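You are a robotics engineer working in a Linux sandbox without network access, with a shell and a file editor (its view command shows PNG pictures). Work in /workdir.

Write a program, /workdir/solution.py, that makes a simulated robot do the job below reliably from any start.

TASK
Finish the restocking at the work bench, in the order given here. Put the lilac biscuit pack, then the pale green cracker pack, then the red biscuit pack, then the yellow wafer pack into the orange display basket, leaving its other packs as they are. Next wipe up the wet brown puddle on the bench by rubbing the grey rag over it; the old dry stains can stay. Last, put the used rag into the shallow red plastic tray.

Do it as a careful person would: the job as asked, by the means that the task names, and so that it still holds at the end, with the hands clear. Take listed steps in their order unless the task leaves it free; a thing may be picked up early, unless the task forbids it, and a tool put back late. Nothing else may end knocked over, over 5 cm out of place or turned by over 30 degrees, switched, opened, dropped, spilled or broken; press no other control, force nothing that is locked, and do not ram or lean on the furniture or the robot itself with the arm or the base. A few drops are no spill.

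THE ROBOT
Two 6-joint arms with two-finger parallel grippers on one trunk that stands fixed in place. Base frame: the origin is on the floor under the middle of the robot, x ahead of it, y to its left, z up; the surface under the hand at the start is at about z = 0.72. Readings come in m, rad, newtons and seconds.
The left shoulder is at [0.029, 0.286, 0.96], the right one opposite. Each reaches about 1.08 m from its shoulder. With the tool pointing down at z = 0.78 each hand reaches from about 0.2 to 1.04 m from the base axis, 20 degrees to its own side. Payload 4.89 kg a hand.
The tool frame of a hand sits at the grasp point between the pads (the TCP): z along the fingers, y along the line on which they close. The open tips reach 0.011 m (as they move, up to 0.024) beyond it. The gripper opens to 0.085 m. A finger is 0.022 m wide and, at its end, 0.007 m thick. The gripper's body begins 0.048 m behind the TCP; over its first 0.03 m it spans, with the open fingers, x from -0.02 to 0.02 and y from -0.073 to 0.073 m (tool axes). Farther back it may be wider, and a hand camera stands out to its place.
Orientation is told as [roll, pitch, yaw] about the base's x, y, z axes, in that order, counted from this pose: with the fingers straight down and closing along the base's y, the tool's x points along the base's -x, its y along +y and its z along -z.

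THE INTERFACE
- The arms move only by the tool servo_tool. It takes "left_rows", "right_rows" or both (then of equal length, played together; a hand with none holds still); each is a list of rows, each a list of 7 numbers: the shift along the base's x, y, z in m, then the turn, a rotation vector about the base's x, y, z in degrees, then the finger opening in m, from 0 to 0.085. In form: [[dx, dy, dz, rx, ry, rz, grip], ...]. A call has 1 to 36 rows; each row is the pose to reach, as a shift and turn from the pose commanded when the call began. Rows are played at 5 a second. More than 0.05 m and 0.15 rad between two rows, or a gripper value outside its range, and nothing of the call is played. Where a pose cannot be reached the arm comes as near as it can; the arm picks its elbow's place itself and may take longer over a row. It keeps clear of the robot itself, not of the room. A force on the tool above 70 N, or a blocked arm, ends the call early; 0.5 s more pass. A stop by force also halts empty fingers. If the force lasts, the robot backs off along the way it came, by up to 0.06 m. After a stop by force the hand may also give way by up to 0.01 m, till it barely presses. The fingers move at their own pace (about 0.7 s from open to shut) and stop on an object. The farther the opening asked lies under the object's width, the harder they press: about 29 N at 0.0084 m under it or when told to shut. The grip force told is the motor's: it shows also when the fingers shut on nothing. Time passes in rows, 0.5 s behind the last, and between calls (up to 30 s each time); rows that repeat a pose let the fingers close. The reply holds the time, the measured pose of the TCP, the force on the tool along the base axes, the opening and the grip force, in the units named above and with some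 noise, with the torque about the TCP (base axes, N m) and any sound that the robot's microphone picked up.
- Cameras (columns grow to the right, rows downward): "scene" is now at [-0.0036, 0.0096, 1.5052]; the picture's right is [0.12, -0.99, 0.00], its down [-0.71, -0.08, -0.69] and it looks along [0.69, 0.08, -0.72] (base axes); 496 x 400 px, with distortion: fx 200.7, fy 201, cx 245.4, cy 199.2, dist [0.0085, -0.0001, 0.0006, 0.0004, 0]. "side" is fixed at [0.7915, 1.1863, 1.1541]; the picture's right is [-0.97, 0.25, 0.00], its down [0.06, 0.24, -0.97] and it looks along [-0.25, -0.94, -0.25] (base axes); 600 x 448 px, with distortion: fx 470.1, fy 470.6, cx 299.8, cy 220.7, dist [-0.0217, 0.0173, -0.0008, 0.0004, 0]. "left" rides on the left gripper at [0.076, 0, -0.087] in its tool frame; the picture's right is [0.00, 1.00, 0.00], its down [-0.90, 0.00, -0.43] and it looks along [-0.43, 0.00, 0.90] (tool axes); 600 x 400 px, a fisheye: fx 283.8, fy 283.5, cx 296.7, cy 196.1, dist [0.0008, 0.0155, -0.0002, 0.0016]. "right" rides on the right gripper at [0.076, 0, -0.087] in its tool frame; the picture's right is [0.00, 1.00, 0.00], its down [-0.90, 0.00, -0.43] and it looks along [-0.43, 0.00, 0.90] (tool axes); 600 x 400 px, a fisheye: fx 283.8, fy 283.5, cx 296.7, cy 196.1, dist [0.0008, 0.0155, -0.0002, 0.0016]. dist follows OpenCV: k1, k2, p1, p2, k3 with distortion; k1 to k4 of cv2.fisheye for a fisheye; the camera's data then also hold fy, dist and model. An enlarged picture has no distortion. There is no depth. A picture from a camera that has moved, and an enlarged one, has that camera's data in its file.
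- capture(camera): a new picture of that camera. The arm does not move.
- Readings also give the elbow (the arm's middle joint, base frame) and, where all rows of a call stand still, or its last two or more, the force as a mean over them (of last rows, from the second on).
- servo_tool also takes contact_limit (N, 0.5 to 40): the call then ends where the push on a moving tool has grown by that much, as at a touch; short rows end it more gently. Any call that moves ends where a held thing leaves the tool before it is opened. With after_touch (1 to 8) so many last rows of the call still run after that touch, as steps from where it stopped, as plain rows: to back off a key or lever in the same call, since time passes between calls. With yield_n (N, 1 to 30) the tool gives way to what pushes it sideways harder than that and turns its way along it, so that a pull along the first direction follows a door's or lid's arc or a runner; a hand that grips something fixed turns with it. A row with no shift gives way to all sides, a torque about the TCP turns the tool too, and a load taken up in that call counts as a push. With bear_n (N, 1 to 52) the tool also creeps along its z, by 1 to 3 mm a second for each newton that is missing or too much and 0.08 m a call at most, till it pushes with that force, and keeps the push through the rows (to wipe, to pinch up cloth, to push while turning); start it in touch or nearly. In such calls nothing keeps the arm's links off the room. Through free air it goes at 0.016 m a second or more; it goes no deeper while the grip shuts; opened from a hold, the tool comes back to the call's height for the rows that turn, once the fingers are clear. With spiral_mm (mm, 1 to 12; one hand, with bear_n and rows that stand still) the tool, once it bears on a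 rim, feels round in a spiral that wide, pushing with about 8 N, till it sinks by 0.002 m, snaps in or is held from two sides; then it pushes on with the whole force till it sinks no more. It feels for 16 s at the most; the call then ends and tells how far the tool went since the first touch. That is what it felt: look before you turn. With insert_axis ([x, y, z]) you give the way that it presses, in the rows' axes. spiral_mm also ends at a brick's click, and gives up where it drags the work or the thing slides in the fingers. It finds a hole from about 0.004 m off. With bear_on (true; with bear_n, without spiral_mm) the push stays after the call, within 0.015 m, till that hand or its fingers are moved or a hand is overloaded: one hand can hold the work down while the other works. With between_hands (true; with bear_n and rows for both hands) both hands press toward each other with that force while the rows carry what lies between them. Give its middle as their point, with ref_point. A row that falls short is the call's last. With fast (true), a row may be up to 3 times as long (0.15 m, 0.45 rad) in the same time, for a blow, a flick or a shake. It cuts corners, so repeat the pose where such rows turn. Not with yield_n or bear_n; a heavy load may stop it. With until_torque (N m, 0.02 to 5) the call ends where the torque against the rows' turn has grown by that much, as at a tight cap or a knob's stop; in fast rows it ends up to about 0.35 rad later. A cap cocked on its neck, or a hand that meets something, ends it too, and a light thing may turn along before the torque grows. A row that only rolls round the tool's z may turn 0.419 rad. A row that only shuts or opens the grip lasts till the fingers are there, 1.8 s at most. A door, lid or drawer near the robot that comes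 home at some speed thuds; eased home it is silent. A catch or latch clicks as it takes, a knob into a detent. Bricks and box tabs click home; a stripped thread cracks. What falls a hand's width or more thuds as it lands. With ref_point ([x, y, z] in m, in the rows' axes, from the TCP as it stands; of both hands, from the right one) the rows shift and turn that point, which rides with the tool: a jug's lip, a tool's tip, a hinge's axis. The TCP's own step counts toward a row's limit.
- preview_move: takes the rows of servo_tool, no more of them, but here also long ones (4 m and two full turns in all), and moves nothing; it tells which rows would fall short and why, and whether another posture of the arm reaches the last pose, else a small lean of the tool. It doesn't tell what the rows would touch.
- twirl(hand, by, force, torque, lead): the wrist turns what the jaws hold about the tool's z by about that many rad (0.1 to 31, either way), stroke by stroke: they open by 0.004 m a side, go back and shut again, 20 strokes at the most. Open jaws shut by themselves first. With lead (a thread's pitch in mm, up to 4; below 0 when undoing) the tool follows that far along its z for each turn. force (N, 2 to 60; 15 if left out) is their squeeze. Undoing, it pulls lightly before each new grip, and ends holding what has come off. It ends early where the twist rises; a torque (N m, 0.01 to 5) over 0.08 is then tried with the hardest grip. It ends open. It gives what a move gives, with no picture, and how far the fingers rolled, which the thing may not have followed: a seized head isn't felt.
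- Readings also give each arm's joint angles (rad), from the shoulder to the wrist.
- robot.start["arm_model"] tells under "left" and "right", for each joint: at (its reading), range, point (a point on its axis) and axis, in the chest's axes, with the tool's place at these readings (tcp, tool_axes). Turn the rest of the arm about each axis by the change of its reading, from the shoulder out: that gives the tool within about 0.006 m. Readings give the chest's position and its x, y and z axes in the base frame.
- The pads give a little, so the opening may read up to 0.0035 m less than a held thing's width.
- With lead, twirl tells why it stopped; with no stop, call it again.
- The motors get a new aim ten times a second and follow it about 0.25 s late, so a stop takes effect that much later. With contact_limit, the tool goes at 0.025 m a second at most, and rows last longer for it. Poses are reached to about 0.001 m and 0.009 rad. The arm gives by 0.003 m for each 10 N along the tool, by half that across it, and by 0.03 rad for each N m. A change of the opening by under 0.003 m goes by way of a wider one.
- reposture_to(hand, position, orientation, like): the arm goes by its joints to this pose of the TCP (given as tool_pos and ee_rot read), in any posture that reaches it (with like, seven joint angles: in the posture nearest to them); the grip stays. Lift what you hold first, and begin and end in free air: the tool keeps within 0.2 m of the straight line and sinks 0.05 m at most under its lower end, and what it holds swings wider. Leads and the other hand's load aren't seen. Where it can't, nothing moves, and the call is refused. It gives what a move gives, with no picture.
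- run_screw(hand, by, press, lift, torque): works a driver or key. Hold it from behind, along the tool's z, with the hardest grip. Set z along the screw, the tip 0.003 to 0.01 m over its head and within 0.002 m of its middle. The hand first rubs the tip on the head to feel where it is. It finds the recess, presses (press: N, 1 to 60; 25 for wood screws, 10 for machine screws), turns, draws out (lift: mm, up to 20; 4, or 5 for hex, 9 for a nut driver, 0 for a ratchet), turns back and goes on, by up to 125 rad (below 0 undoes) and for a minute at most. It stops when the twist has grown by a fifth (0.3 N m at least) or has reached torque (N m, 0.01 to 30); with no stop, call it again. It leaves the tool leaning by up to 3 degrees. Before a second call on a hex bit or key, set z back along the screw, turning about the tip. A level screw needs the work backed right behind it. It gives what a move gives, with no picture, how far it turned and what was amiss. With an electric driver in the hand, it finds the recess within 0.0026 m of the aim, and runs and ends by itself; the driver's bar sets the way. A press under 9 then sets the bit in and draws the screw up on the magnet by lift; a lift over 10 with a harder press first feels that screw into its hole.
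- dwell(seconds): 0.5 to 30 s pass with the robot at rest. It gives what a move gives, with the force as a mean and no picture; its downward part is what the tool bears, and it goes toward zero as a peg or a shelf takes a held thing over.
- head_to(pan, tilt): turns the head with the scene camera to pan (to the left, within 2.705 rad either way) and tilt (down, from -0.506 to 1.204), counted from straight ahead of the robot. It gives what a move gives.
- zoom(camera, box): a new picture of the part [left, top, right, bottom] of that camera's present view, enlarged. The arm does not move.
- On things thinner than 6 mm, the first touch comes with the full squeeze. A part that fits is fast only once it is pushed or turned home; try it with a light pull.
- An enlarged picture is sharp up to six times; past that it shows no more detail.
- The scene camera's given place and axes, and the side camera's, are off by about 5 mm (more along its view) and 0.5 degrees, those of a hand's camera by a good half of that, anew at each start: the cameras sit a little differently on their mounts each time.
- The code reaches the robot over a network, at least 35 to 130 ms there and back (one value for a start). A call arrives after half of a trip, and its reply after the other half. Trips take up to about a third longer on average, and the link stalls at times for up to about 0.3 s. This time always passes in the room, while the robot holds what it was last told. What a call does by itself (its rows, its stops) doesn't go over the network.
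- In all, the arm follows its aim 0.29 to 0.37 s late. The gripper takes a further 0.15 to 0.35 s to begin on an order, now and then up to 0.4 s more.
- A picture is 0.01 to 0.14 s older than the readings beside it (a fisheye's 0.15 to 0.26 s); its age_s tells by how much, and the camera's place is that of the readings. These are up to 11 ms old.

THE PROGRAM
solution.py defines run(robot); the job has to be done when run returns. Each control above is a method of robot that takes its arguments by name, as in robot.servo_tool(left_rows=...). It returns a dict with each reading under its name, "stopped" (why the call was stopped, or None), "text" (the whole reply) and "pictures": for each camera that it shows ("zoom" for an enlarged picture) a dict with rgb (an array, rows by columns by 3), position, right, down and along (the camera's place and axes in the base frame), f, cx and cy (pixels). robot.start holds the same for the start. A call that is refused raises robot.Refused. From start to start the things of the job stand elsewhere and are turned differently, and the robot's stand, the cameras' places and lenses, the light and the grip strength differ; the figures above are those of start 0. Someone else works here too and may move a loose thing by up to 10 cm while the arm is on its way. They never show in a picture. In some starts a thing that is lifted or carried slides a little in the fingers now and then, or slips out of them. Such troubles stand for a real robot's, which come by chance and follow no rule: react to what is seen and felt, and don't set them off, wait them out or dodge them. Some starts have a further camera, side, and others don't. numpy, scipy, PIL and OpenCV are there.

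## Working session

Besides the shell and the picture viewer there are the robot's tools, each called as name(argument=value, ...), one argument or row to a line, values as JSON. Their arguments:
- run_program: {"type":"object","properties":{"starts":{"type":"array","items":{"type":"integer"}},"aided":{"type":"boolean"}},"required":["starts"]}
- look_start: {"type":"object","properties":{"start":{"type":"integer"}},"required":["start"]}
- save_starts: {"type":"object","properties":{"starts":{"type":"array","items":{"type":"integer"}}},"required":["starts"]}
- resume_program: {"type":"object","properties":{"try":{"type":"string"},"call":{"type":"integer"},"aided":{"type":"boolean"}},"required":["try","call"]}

Start 0 reads:
clock: 0.0
left_tool_pos: [0.5328, 0.1737, 1.1309]
left_ee_rot: [0.0, 0.0, 0.0]
left_ft_force: [0.4, 0.2, 0.5]
left_ft_torque: [0.0, 0.0, -0.02]
left_gripper_width: 0.0853
left_finger_force: 0.0
left_joint angles: [0.227, 0.058, 0.0, 1.543, 1.6, 1.571, 0.227]
left_elbow: [0.0795, 0.4069, 1.3811]
right_tool_pos: [0.6334, -0.3116, 1.1319]
right_ee_rot: [0.0, 0.0, 0.0]
right_ft_force: [0.4, 0.1, -0.6]
right_ft_torque: [-0.03, -0.03, -0.01]
right_gripper_width: 0.0852
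right_finger_force: 0.1
right_joint angles: [-0.045, 0.18, 0.0, 1.401, 1.581, 1.571, -0.045]
right_elbow: [0.1381, -0.4155, 1.3786]
chest position: [-0.0001, -0.0001, 0.96]
chest axes: [[1.0, 0.0, 0.0], [0.0, 1.0, 0.0], [0.0, 0.0, 1.0]]
head pan, tilt: [0.115, 0.803]
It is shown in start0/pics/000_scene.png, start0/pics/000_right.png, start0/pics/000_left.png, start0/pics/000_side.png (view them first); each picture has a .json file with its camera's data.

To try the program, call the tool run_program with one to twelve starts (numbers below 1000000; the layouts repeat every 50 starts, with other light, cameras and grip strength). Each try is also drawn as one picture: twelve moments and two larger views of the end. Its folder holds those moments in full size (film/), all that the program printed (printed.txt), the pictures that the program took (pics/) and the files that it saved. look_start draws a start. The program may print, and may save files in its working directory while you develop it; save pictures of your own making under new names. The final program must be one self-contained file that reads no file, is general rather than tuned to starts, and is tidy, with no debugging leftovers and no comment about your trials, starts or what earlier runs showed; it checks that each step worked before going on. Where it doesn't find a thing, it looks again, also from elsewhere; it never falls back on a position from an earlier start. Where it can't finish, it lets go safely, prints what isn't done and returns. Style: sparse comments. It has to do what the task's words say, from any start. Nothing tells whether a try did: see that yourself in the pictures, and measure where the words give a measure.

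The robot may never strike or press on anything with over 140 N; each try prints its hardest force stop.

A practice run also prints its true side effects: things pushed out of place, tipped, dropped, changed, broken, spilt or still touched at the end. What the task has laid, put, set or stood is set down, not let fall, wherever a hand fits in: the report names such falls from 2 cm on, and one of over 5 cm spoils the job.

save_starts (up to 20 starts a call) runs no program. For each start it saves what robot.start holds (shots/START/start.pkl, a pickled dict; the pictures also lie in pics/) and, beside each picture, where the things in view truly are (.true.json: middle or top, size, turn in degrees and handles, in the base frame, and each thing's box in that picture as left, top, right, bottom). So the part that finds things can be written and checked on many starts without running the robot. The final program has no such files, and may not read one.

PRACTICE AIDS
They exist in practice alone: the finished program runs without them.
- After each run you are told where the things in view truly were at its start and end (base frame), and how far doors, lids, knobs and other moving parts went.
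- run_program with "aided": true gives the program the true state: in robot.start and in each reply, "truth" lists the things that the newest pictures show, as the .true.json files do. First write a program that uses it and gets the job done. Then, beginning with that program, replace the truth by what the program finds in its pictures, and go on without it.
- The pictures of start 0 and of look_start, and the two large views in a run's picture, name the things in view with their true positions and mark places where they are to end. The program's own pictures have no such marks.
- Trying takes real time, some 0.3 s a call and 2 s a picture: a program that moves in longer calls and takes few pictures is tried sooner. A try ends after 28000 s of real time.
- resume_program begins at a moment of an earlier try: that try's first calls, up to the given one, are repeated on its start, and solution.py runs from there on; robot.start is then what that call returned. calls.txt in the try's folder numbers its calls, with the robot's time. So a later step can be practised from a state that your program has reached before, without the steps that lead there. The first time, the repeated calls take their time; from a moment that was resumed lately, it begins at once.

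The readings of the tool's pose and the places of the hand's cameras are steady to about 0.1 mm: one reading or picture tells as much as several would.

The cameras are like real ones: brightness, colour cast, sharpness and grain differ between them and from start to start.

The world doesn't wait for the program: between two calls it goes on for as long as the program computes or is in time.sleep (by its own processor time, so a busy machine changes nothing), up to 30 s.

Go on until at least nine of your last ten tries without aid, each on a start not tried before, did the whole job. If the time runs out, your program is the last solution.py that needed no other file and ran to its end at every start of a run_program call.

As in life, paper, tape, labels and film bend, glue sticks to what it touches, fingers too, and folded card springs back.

```bash
cd /workdir; ls -laR . | head -50; cat start0/pics/*.json; nproc; free -g; python3 -c "import cv2, scipy, numpy; print(cv2.__version__, scipy.__version__, numpy.__version__)"; pip list 2>/dev/null
```

```text
.:
total 16
drwxr-xr-x  4 agent agent 4096 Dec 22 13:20 .
drwxr-xr-x 22 root  root  4096 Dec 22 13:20 ..
drwxr-xr-x  2 agent agent 4096 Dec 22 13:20 pics
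drwxr-xr-x  3 agent agent 4096 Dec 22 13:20 start0

./pics:
total 8
drwxr-xr-x 2 agent agent 4096 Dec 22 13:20 .
drwxr-xr-x 4 agent agent 4096 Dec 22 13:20 ..

./start0:
total 12
drwxr-xr-x 3 agent agent 4096 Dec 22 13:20 .
drwxr-xr-x 4 agent agent 4096 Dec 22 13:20 ..
drwxr-xr-x 2 agent agent 4096 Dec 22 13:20 pics

./start0/pics:
total 1248
drwxr-xr-x 2 agent agent   4096 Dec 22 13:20 .
drwxr-xr-x 3 agent agent   4096 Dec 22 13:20 ..
-rw-r--r-- 1 agent agent    272 Jan  1  1970 000_left.json
-rw-r--r-- 1 agent agent 313549 Jan  1  1970 000_left.png
-rw-r--r-- 1 agent agent    274 Jan  1  1970 000_right.json
-rw-r--r-- 1 agent agent 317729 Jan  1  1970 000_right.png
-rw-r--r-- 1 agent agent    276 Jan  1  1970 000_scene.json
-rw-r--r-- 1 agent agent 272680 Jan  1  1970 000_scene.png
-rw-r--r-- 1 agent agent    277 Jan  1  1970 000_side.json
-rw-r--r-- 1 agent agent 342429 Jan  1  1970 000_side.png
{"position": [0.4566, 0.1733, 1.2172], "right": [-0.0015, 1.0, -0.001], "down": [0.9028, 0.0019, 0.4302], "along": [0.4302, -0.0003, -0.9028], "f": 283.8, "cx": 296.7, "cy": 196.1, "fy": 283.5, "dist": [0.0008, 0.0155, -0.0002, 0.0016], "model": "fisheye", "age_s": 0.218}{"position": [0.5574, -0.3121, 1.2193], "right": [-0.0012, 1.0, -0.0012], "down": [0.9028, 0.0016, 0.4301], "along": [0.4301, -0.0006, -0.9028], "f": 283.8, "cx": 296.7, "cy": 196.1, "fy": 283.5, "dist": [0.0008, 0.0155, -0.0002, 0.0016], "model": "fisheye", "age_s": 0.202}{"position": [-0.0036, 0.0096, 1.5052], "right": [0.1157, -0.9933, 0.0], "down": [-0.7142, -0.0832, -0.695], "along": [0.6903, 0.0804, -0.7191], "f": 200.7, "cx": 245.4, "cy": 199.2, "fy": 201.0, "dist": [0.0085, -0.0001, 0.0006, 0.0004, 0], "model": "radial", "age_s": 0.037}{"position": [0.7915, 1.1863, 1.1541], "right": [-0.9675, 0.2531, 0.0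], "down": [0.0628, 0.2402, -0.9687], "along": [-0.2451, -0.9372, -0.2482], "f": 470.1, "cx": 299.8, "cy": 220.7, "fy": 470.6, "dist": [-0.0217, 0.0173, -0.0008, 0.0004, 0], "model": "radial", "age_s": 0.024}2
               total        used        free      shared  buff/cache   available
Mem:               3           0           3           0           0           3
Swap:              0           0           0
4.12.0 1.16.1 2.3.5
```

View /workdir/start0/pics/000_scene.png

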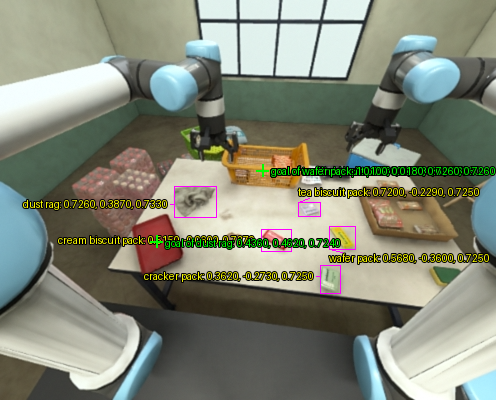

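View /workdir/start0/pics/000_right.png

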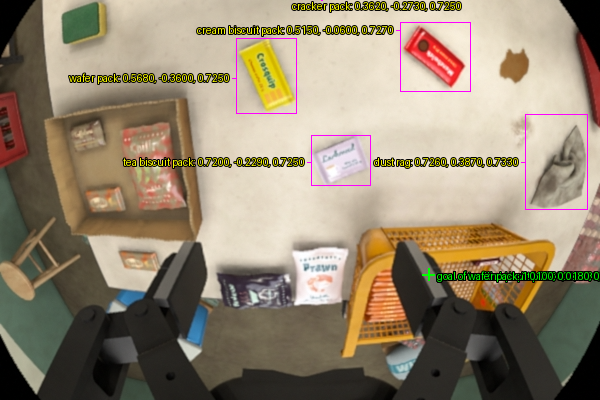

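View /workdir/start0/pics/000_left.png

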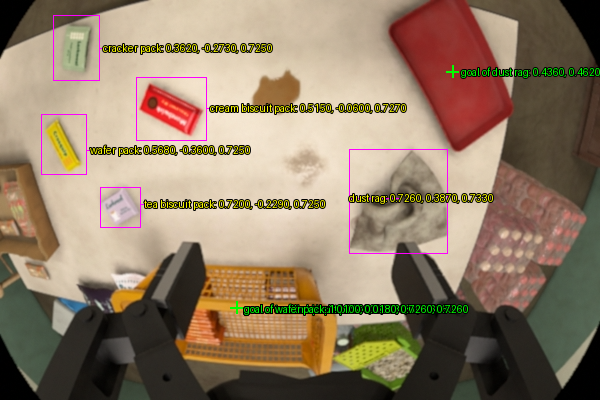

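View /workdir/start0/pics/000_side.png

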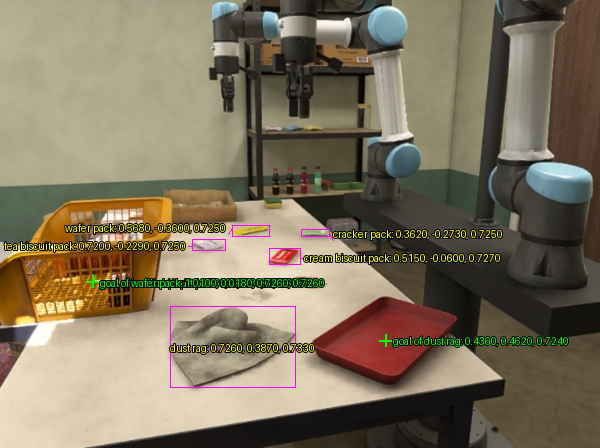

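save_starts(
  starts=[0,1,2,3,4,5,6,7,8,9,10,11,12,13,14,15,16,17,18,19],
)

```text
shots/0: start.pkl, pics/000_scene.true.json, pics/000_right.true.json, pics/000_left.true.json, pics/000_side.true.json
shots/1: start.pkl, pics/000_scene.true.json, pics/000_right.true.json, pics/000_left.true.json, pics/000_side.true.json
shots/2: start.pkl, pics/000_scene.true.json, pics/000_right.true.json, pics/000_left.true.json, pics/000_side.true.json
shots/3: start.pkl, pics/000_scene.true.json, pics/000_right.true.json, pics/000_left.true.json, pics/000_side.true.json
shots/4: start.pkl, pics/000_scene.true.json, pics/000_right.true.json, pics/000_left.true.json, pics/000_side.true.json
shots/5: start.pkl, pics/000_scene.true.json, pics/000_right.true.json, pics/000_left.true.json, pics/000_side.true.json
shots/6: start.pkl, pics/000_scene.true.json, pics/000_right.true.json, pics/000_left.true.json, pics/000_side.true.json
shots/7: start.pkl, pics/000_scene.true.json, pics/000_right.true.json, pics/000_left.true.json, pics/000_side.true.json
shots/8: start.pkl, pics/000_scene.true.json, pics/000_right.true.json, pics/000_left.true.json, pics/000_side.true.json
shots/9: start.pkl, pics/000_scene.true.json, pics/000_right.true.json, pics/000_left.true.json, pics/000_side.true.json
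shots/10: start.pkl, pics/000_scene.true.json, pics/000_right.true.json, pics/000_left.true.json, pics/000_side.true.json
shots/11: start.pkl, pics/000_scene.true.json, pics/000_right.true.json, pics/000_left.true.json, pics/000_side.true.json
shots/12: start.pkl, pics/000_scene.true.json, pics/000_right.true.json, pics/000_left.true.json, pics/000_side.true.json
shots/13: start.pkl, pics/000_scene.true.json, pics/000_right.true.json, pics/000_left.true.json, pics/000_side.true.json
shots/14: start.pkl, pics/000_scene.true.json, pics/000_right.true.json, pics/000_left.true.json, pics/000_side.true.json
shots/15: start.pkl, pics/000_scene.true.json, pics/000_right.true.json, pics/000_left.true.json, pics/000_side.true.json
shots/16: start.pkl, pics/000_scene.true.json, pics/000_right.true.json, pics/000_left.true.json, pics/000_side.true.json
shots/17: start.pkl, pics/000_scene.true.json, pics/000_right.true.json, pics/000_left.true.json, pics/000_side.true.json
shots/18: start.pkl, pics/000_scene.true.json, pics/000_right.true.json, pics/000_left.true.json, pics/000_side.true.json
shots/19: start.pkl, pics/000_scene.true.json, pics/000_right.true.json, pics/000_left.true.json, pics/000_side.true.json
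```

```bash
cd /workdir; ls -R shots/0 shots/1; cat shots/0/pics/000_scene.true.json; echo; python3 -c "
import pickle, numpy as np
s=pickle.load(open('shots/0/start.pkl','rb'))
for k,v in s.items():
    if k=='pictures':
        for c,p in v.items():
            print(c,{a:(b.shape if hasattr(b,'shape') and np.ndim(b)>1 else b) for a,b in p.items()})
    else: print(k,repr(v))
"
```

```text
shots/0:
pics
start.pkl

shots/0/pics:
000_left.json
000_left.png
000_left.true.json
000_right.json
000_right.png
000_right.true.json
000_scene.json
000_scene.png
000_scene.true.json
000_side.json
000_side.png
000_side.true.json

shots/1:
pics
start.pkl

shots/1/pics:
000_left.json
000_left.png
000_left.true.json
000_right.json
000_right.png
000_right.true.json
000_scene.json
000_scene.png
000_scene.true.json
000_side.json
000_side.png
000_side.true.json
{"time_s": 0.0, "things": [{"name": "tea biscuit pack", "centre": [0.72, -0.229, 0.725], "size": [0.092, 0.068, 0.011], "yaw": 114.0, "tilt": 0, "foot_top_z": [0.72, 0.731], "box": [298, 202, 320, 216]}, {"name": "orange display basket", "top": [1.01, 0.018, 0.726], "size": [0.36, 0.25], "yaw": 90.0}, {"name": "cracker pack", "centre": [0.362, -0.273, 0.725], "size": [0.092, 0.068, 0.011], "yaw": -16.0, "tilt": 0, "foot_top_z": [0.72, 0.731], "box": [320, 265, 340, 293]}, {"name": "cream biscuit pack", "centre": [0.515, -0.06, 0.727], "size": [0.12, 0.055, 0.013], "yaw": -120.0, "tilt": 0, "foot_top_z": [0.72, 0.733], "box": [261, 229, 291, 251]}, {"name": "wafer pack", "centre": [0.568, -0.36, 0.725], "size": [0.12, 0.055, 0.009], "yaw": 23.0, "tilt": 0, "foot_top_z": [0.72, 0.729], "box": [329, 226, 355, 249]}, {"name": "dust rag", "centre": [0.726, 0.387, 0.733], "corners": [[0.596, 0.392, 0.723], [0.711, 0.302, 0.74], [0.815, 0.286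, 0.725], [0.79, 0.519, 0.724]], "top_z": 0.77, "own_corners": [[0.728, 0.364, 0.723], [0.596, 0.392, 0.723], [0.79, 0.519, 0.724], [0.815, 0.286, 0.725]], "lies_open": 0.62, "box": [174, 186, 216, 217]}, {"name": "red tray", "top": [0.436, 0.462, 0.724], "size": [0.248, 0.148], "yaw": 37.0}]}
stopped None
text 'clock: 0.0\nleft_tool_pos: [0.5328, 0.1737, 1.1309]\nleft_ee_rot: [0.0, 0.0, 0.0]\nleft_ft_force: [0.4, 0.2, 0.5]\nleft_ft_torque: [0.0, 0.0, -0.02]\nleft_gripper_width: 0.0853\nleft_finger_force: 0.0\nleft_joint angles: [0.227, 0.058, 0.0, 1.543, 1.6, 1.571, 0.227]\nleft_elbow: [0.0795, 0.4069, 1.3811]\nright_tool_pos: [0.6334, -0.3116, 1.1319]\nright_ee_rot: [0.0, 0.0, 0.0]\nright_ft_force: [0.4, 0.1, -0.6]\nright_ft_torque: [-0.03, -0.03, -0.01]\nright_gripper_width: 0.0852\nright_finger_force: 0.1\nright_joint angles: [-0.045, 0.18, 0.0, 1.401, 1.581, 1.571, -0.045]\nright_elbow: [0.1381, -0.4155, 1.3786]\nchest position: [-0.0001, -0.0001, 0.96]\nchest axes: [[1.0, 0.0, 0.0], [0.0, 1.0, 0.0], [0.0, 0.0, 1.0]]\nhead pan, tilt: [0.115, 0.803]'
clock 0.0
left_tool_pos [0.5328, 0.1737, 1.1309]
left_ee_rot [0.0, 0.0, 0.0]
left_ft_force [0.4, 0.2, 0.5]
left_ft_torque [0.0, 0.0, -0.02]
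left_gripper_width 0.0853
left_finger_force 0.0
left_joint angles [0.227, 0.058, 0.0, 1.543, 1.6, 1.571, 0.227]
left_elbow [0.0795, 0.4069, 1.3811]
right_tool_pos [0.6334, -0.3116, 1.1319]
right_ee_rot [0.0, 0.0, 0.0]
right_ft_force [0.4, 0.1, -0.6]
right_ft_torque [-0.03, -0.03, -0.01]
right_gripper_width 0.0852
right_finger_force 0.1
right_joint angles [-0.045, 0.18, 0.0, 1.401, 1.581, 1.571, -0.045]
right_elbow [0.1381, -0.4155, 1.3786]
chest position [-0.0001, -0.0001, 0.96]
chest axes [[1.0, 0.0, 0.0], [0.0, 1.0, 0.0], [0.0, 0.0, 1.0]]
head pan, tilt [0.115, 0.803]
scene {'position': array([-0.0036,  0.0096,  1.5052]), 'right': array([ 0.1157, -0.9933,  0.    ]), 'down': array([-0.7142, -0.0832, -0.695 ]), 'along': array([ 0.6903,  0.0804, -0.7191]), 'f': 200.7, 'cx': 245.4, 'cy': 199.2, 'fy': 201.0, 'dist': array([ 0.0085, -0.0001,  0.0006,  0.0004,  0.    ]), 'model': 'radial', 'age_s': 0.037, 'rgb': (400, 496, 3)}
right {'position': array([ 0.5574, -0.3121,  1.2193]), 'right': array([-0.0012,  1.    , -0.0012]), 'down': array([0.9028, 0.0016, 0.4301]), 'along': array([ 4.301e-01, -6.000e-04, -9.028e-01]), 'f': 283.8, 'cx': 296.7, 'cy': 196.1, 'fy': 283.5, 'dist': array([ 0.0008,  0.0155, -0.0002,  0.0016]), 'model': 'fisheye', 'age_s': 0.202, 'rgb': (400, 600, 3)}
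left {'position': array([0.4566, 0.1733, 1.2172]), 'right': array([-0.0015,  1.    , -0.001 ]), 'down': array([0.9028, 0.0019, 0.4302]), 'along': array([ 4.302e-01, -3.000e-04, -9.028e-01]), 'f': 283.8, 'cx': 296.7, 'cy': 196.1, 'fy': 283.5, 'dist': array([ 0.0008,  0.0155, -0.0002,  0.0016]), 'model': 'fisheye', 'age_s': 0.218, 'rgb': (400, 600, 3)}
side {'position': array([0.7915, 1.1863, 1.1541]), 'right': array([-0.9675,  0.2531,  0.    ]), 'down': array([ 0.0628,  0.2402, -0.9687]), 'along': array([-0.2451, -0.9372, -0.2482]), 'f': 470.1, 'cx': 299.8, 'cy': 220.7, 'fy': 470.6, 'dist': array([-0.0217,  0.0173, -0.0008,  0.0004,  0.    ]), 'model': 'radial', 'age_s': 0.024, 'rgb': (448, 600, 3)}
arm_model {'left': {'at': [0.22637, 0.05742, 0.0, 1.5427, 1.59994, 1.5708, 0.22637], 'range': [[-2.96706, 2.96706], [-1.65806, 1.95477], [0.0, 0.0], [0.03491, 2.86234], [-1.15192, 4.76475], [-2.96706, 2.96706], [-3.05433, 3.05433]], 'point': [[0.06, 0.42, 0.0], [0.029, 0.2855, 0.0], [0.029, 0.2855, 0.0], [0.0822, 0.4077, 0.4243], [0.464, 0.3198, 0.4128], [0.4355, 0.196, 0.4128], [0.533, 0.1736, 0.3128]], 'axis': [[0.0, 0.0, -1.0], [0.2244, 0.9745, 0.0], [0.0, 0.0, 0.0], [0.2244, 0.9745, 0.0], [-0.2244, -0.9745, 0.0], [0.9745, -0.2244, 0.0], [0.0, 0.0, 1.0]], 'slides': [False, False, False, False, False, False, False], 'tcp': [0.533, 0.1736, 0.1708], 'tool_axes': [[-1.0, 0.0, 0.0], [0.0, 1.0, 0.0], [0.0, 0.0, -1.0]]}, 'right': {'at': [-0.04485, 0.17994, 0.0, 1.40115, 1.58127, 1.5708, -0.04485], 'range': [[-2.96706, 2.96706], [-1.65806, 1.95477], [0.0, 0.0], [0.03491, 2.86234], [-1.15192, 4.76475], [-2.96706, 2.96706], [-3.05433, 3.05433]], 'point': [[0.06, -0.42, 0.0], [0.0662, -0.2821, 0.0], [0.0662, -0.2821, 0.0], [0.1363, -0.4164, 0.4181], [0.5279, -0.434, 0.4141], [0.5336,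 -0.3071, 0.4141], [0.6335, -0.3116, 0.3141]], 'axis': [[0.0, 0.0, 1.0], [0.0449, 0.999, 0.0], [0.0, 0.0, 0.0], [0.0449, 0.999, 0.0], [-0.0449, -0.999, 0.0], [-0.999, 0.0449, 0.0], [0.0, 0.0, -1.0]], 'slides': [False, False, False, False, False, False, False], 'tcp': [0.6335, -0.3116, 0.172], 'tool_axes': [[-1.0, 0.0, 0.0], [0.0, 1.0, 0.0], [0.0, 0.0, -1.0]]}}
```

save_starts(
  starts=[20,21,22,23,24,25,26,27,28,29,30,31,32,33,34,35,36,37,38,39],
)

```text
shots/20: start.pkl, pics/000_scene.true.json, pics/000_right.true.json, pics/000_left.true.json, pics/000_side.true.json
shots/21: start.pkl, pics/000_scene.true.json, pics/000_right.true.json, pics/000_left.true.json, pics/000_side.true.json
shots/22: start.pkl, pics/000_scene.true.json, pics/000_right.true.json, pics/000_left.true.json, pics/000_side.true.json
shots/23: start.pkl, pics/000_scene.true.json, pics/000_right.true.json, pics/000_left.true.json, pics/000_side.true.json
shots/24: start.pkl, pics/000_scene.true.json, pics/000_right.true.json, pics/000_left.true.json, pics/000_side.true.json
shots/25: start.pkl, pics/000_scene.true.json, pics/000_right.true.json, pics/000_left.true.json, pics/000_side.true.json
shots/26: start.pkl, pics/000_scene.true.json, pics/000_right.true.json, pics/000_left.true.json, pics/000_side.true.json
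shots/27: start.pkl, pics/000_scene.true.json, pics/000_right.true.json, pics/000_left.true.json, pics/000_side.true.json
shots/28: start.pkl, pics/000_scene.true.json, pics/000_right.true.json, pics/000_left.true.json, pics/000_side.true.json
shots/29: start.pkl, pics/000_scene.true.json, pics/000_right.true.json, pics/000_left.true.json, pics/000_side.true.json
shots/30: start.pkl, pics/000_scene.true.json, pics/000_right.true.json, pics/000_left.true.json, pics/000_side.true.json
shots/31: start.pkl, pics/000_scene.true.json, pics/000_right.true.json, pics/000_left.true.json, pics/000_side.true.json
shots/32: start.pkl, pics/000_scene.true.json, pics/000_right.true.json, pics/000_left.true.json, pics/000_side.true.json
shots/33: start.pkl, pics/000_scene.true.json, pics/000_right.true.json, pics/000_left.true.json, pics/000_side.true.json
shots/34: start.pkl, pics/000_scene.true.json, pics/000_right.true.json, pics/000_left.true.json, pics/000_side.true.json
shots/35: start.pkl, pics/000_scene.true.json, pics/000_right.true.json, pics/000_left.true.json, pics/000_side.true.json
shots/36: start.pkl, pics/000_scene.true.json, pics/000_right.true.json, pics/000_left.true.json, pics/000_side.true.json
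shots/37: start.pkl, pics/000_scene.true.json, pics/000_right.true.json, pics/000_left.true.json, pics/000_side.true.json
shots/38: start.pkl, pics/000_scene.true.json, pics/000_right.true.json, pics/000_left.true.json, pics/000_side.true.json
shots/39: start.pkl, pics/000_scene.true.json, pics/000_right.true.json, pics/000_left.true.json, pics/000_side.true.json
```

```bash
cd /workdir; mkdir -p dev; cat > dev/mont.py <<'E'
import pickle, numpy as np, cv2, sys
def tile(ims, n):
    h=max(i.shape[0] for i in ims); w=max(i.shape[1] for i in ims)
    rows=(len(ims)+n-1)//n
    out=np.zeros((rows*h,n*w,3),np.uint8)
    for k,i in enumerate(ims):
        if i.ndim==2: i=np.dstack([i]*3)
        out[(k//n)*h:(k//n)*h+i.shape[0],(k%n)*w:(k%n)*w+i.shape[1]]=i
    return out
def save(p,im): cv2.imwrite(p,im[...,::-1] if im.ndim==3 else im)
def load(s): return pickle.load(open(f'/workdir/shots/{s}/start.pkl','rb'))
if __name__=='__main__':
    ims=[]
    for s in map(int,sys.argv[1:]):
        d=load(s)
        for c in ('scene','left','right'):
            im=d['pictures'][c]['rgb'].copy()
            cv2.putText(im,f'{s} {c}',(5,20),0,0.6,(255,255,0),2)
            ims.append(im)
    save('/tmp/m.png',tile(ims,3))
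E
python3 dev/mont.py 1 2 3 4; cp /tmp/m.png /tmp/m1.png; python3 dev/mont.py 5 6 7 8; cp /tmp/m.png /tmp/m2.png
```

```text
(no output)
```

View /tmp/m1.png

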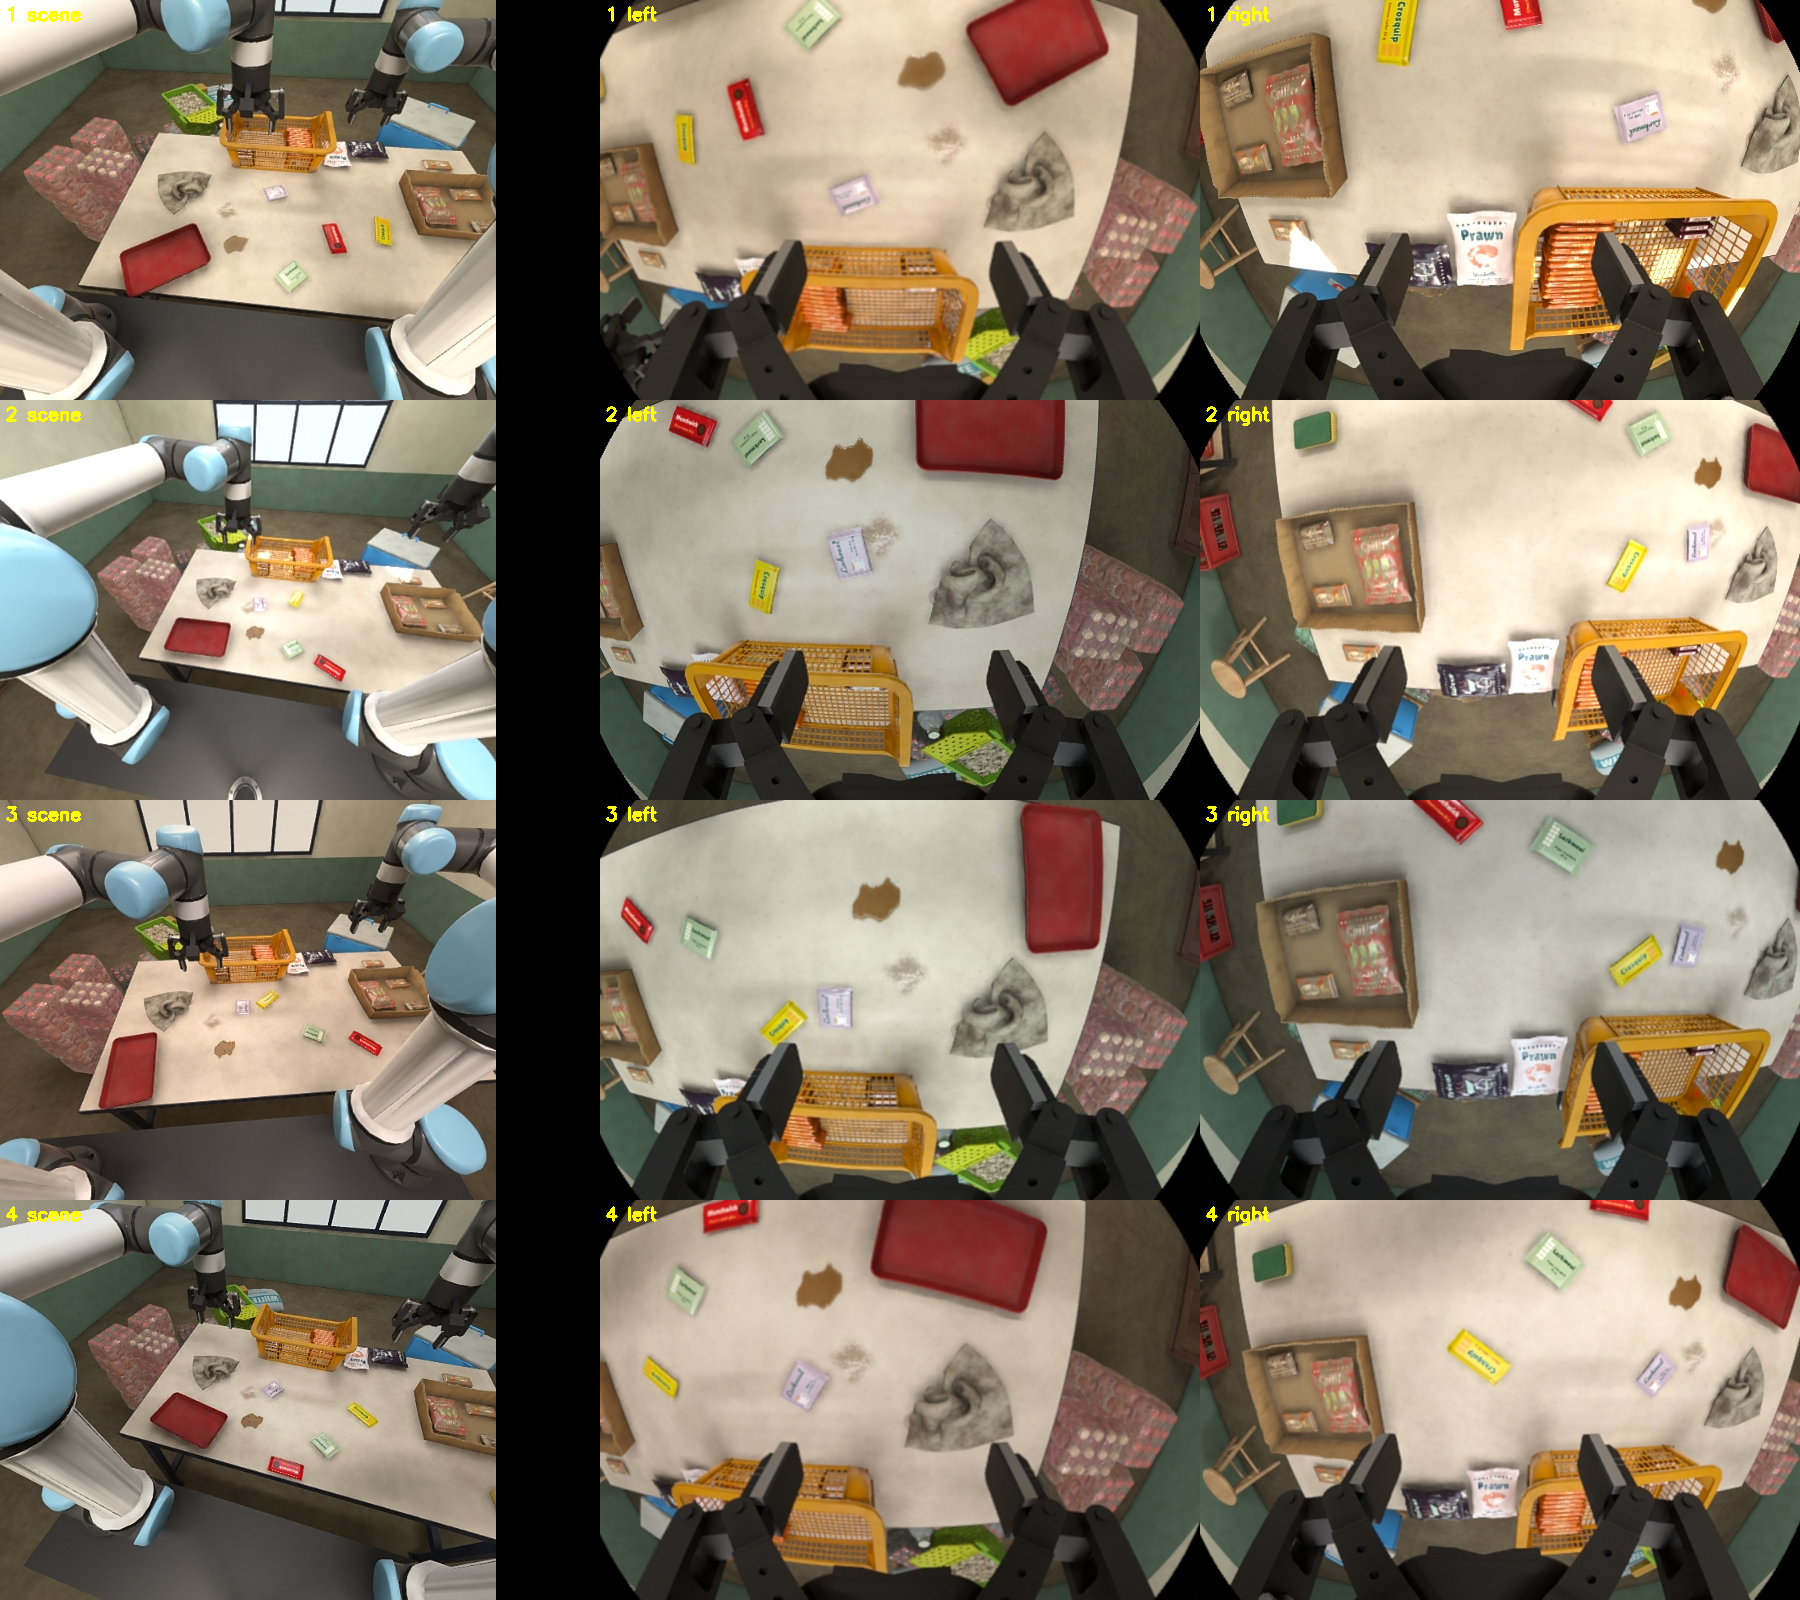

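View /tmp/m2.png

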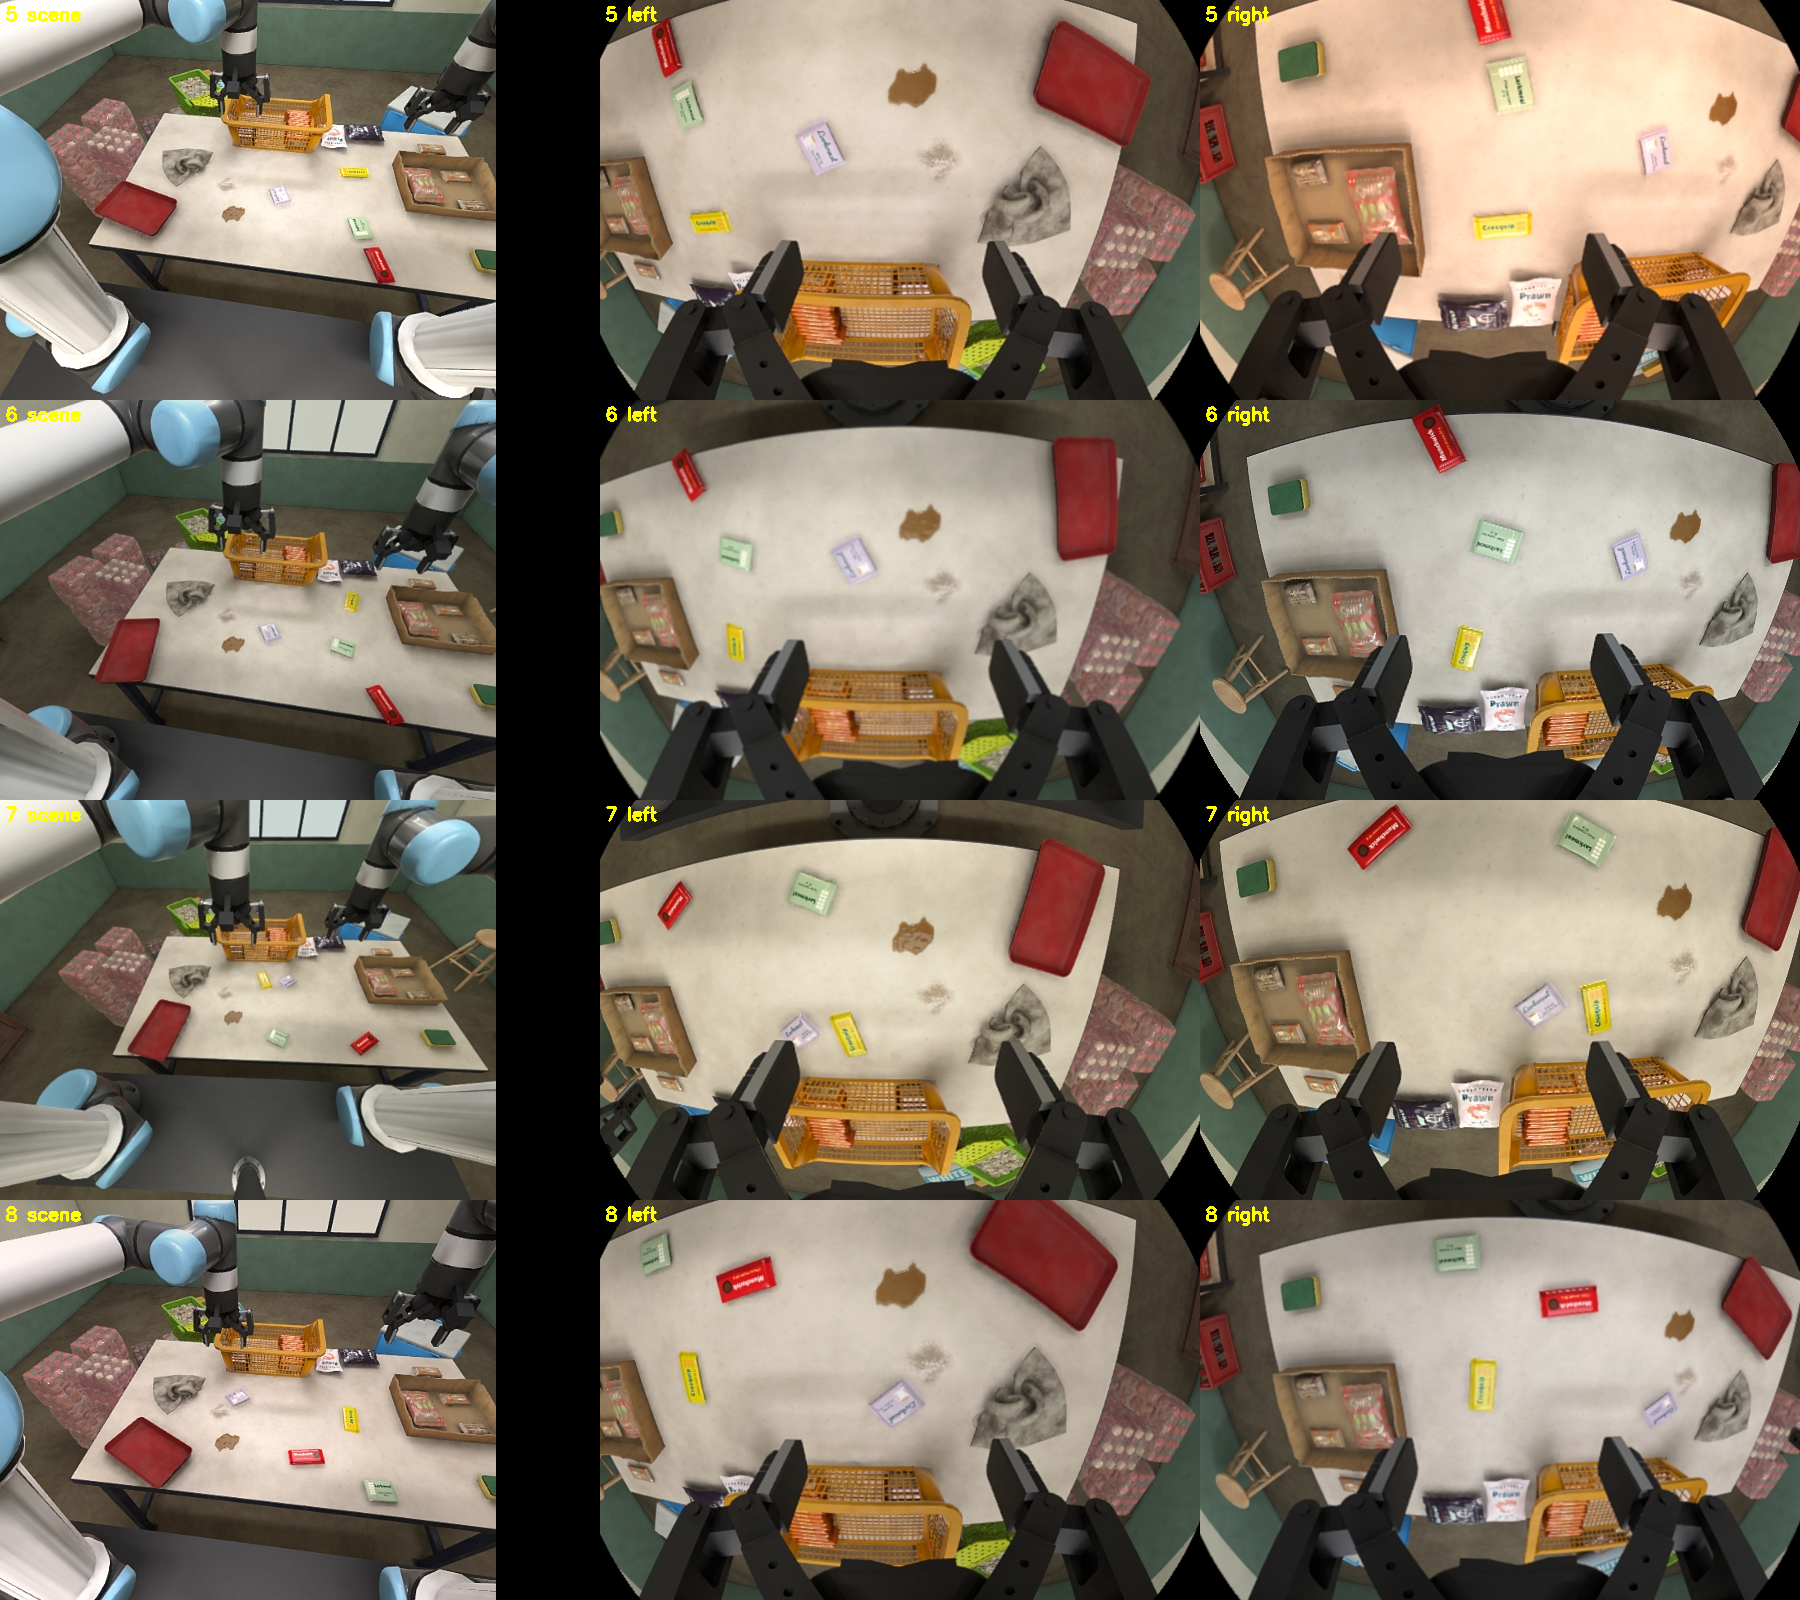

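```bash
cd /workdir; cat > dev/tr.py <<'E'
import json,glob
def truth(s):
    T={}
    for f in glob.glob(f'/workdir/shots/{s}/pics/*.true.json'):
        for t in json.load(open(f))['things']:
            T[t['name']]=t
    return T
E
cd dev; python3 -c "
from tr import *; from mont import *
names=set()
for s in range(40):
    T=truth(s); d=load(s); names|=set(T)
    def f(n):
        t=T.get(n)
        if not t: return '--'
        c=t.get('centre',t.get('top'))
        return '%.2f,%.2f,%4d'%(c[0],c[1],t.get('yaw',0))
    print(s,'|'.join(f(n) for n in ['tea biscuit pack','cracker pack','cream biscuit pack','wafer pack','dust rag','red tray']),T['orange display basket']['top'],T['orange display basket']['yaw'],'side' in d['pictures'], T['dust rag']['top_z'])
print(names)
for s in range(0,40,3):
    d=load(s);T=truth(s); print(s,d['left_tool_pos'],d['right_tool_pos'],d['left_ee_rot'],d['chest position'],d['head pan, tilt'],[T[n]['size'] for n in ['tea biscuit pack','cream biscuit pack','red tray']], d['pictures']['left']['position']-d['left_tool_pos'],d['pictures']['left']['along'],d['pictures']['left']['f'],d['pictures']['scene']['f'])
"
```

```text
0 0.72,-0.23, 114|0.36,-0.27, -16|0.52,-0.06,-120|0.57,-0.36,  23|0.73,0.39,   0|0.44,0.46,  37 [1.01, 0.018, 0.726] 90.0 True 0.77
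1 0.64,-0.04, -68|0.30,-0.11, -47|0.45,-0.26,-169|0.50,-0.44, -10|0.63,0.34,   0|0.31,0.31, 123 [0.91, -0.032, 0.726] 90.0 True 0.77
2 0.62,0.03,-168|0.39,-0.14, -56|0.33,-0.28,  60|0.69,-0.16, -22|0.68,0.29,   0|0.38,0.28, -89 [0.96, -0.082, 0.726] 90.0 True 0.77
3 0.65,-0.05, 177|0.49,-0.34,  61|0.43,-0.53,  44|0.69,-0.17, 131|0.68,0.29,   0|0.39,0.38,   7 [0.96, -0.082, 0.726] 90.0 True 0.77
4 0.68,0.09, 146|0.47,-0.15,  52|0.34,-0.03,  88|0.65,-0.29,-129|0.73,0.39,   0|0.43,0.37,  78 [1.01, 0.018, 0.726] 90.0 True 0.77Traceback (most recent call last):
  File "<string>", line 11, in <module>
    print(s,'|'.join(f(n) for n in ['tea biscuit pack','cracker pack','cream biscuit pack','wafer pack','dust rag','red tray']),T['orange display basket']['top'],T['orange display basket']['yaw'],'side' in d['pictures'], T['dust rag']['top_z'])
                                                                                                                                ~^^^^^^^^^^^^^^^^^^^^^^^^^
KeyError: 'orange display basket'
```

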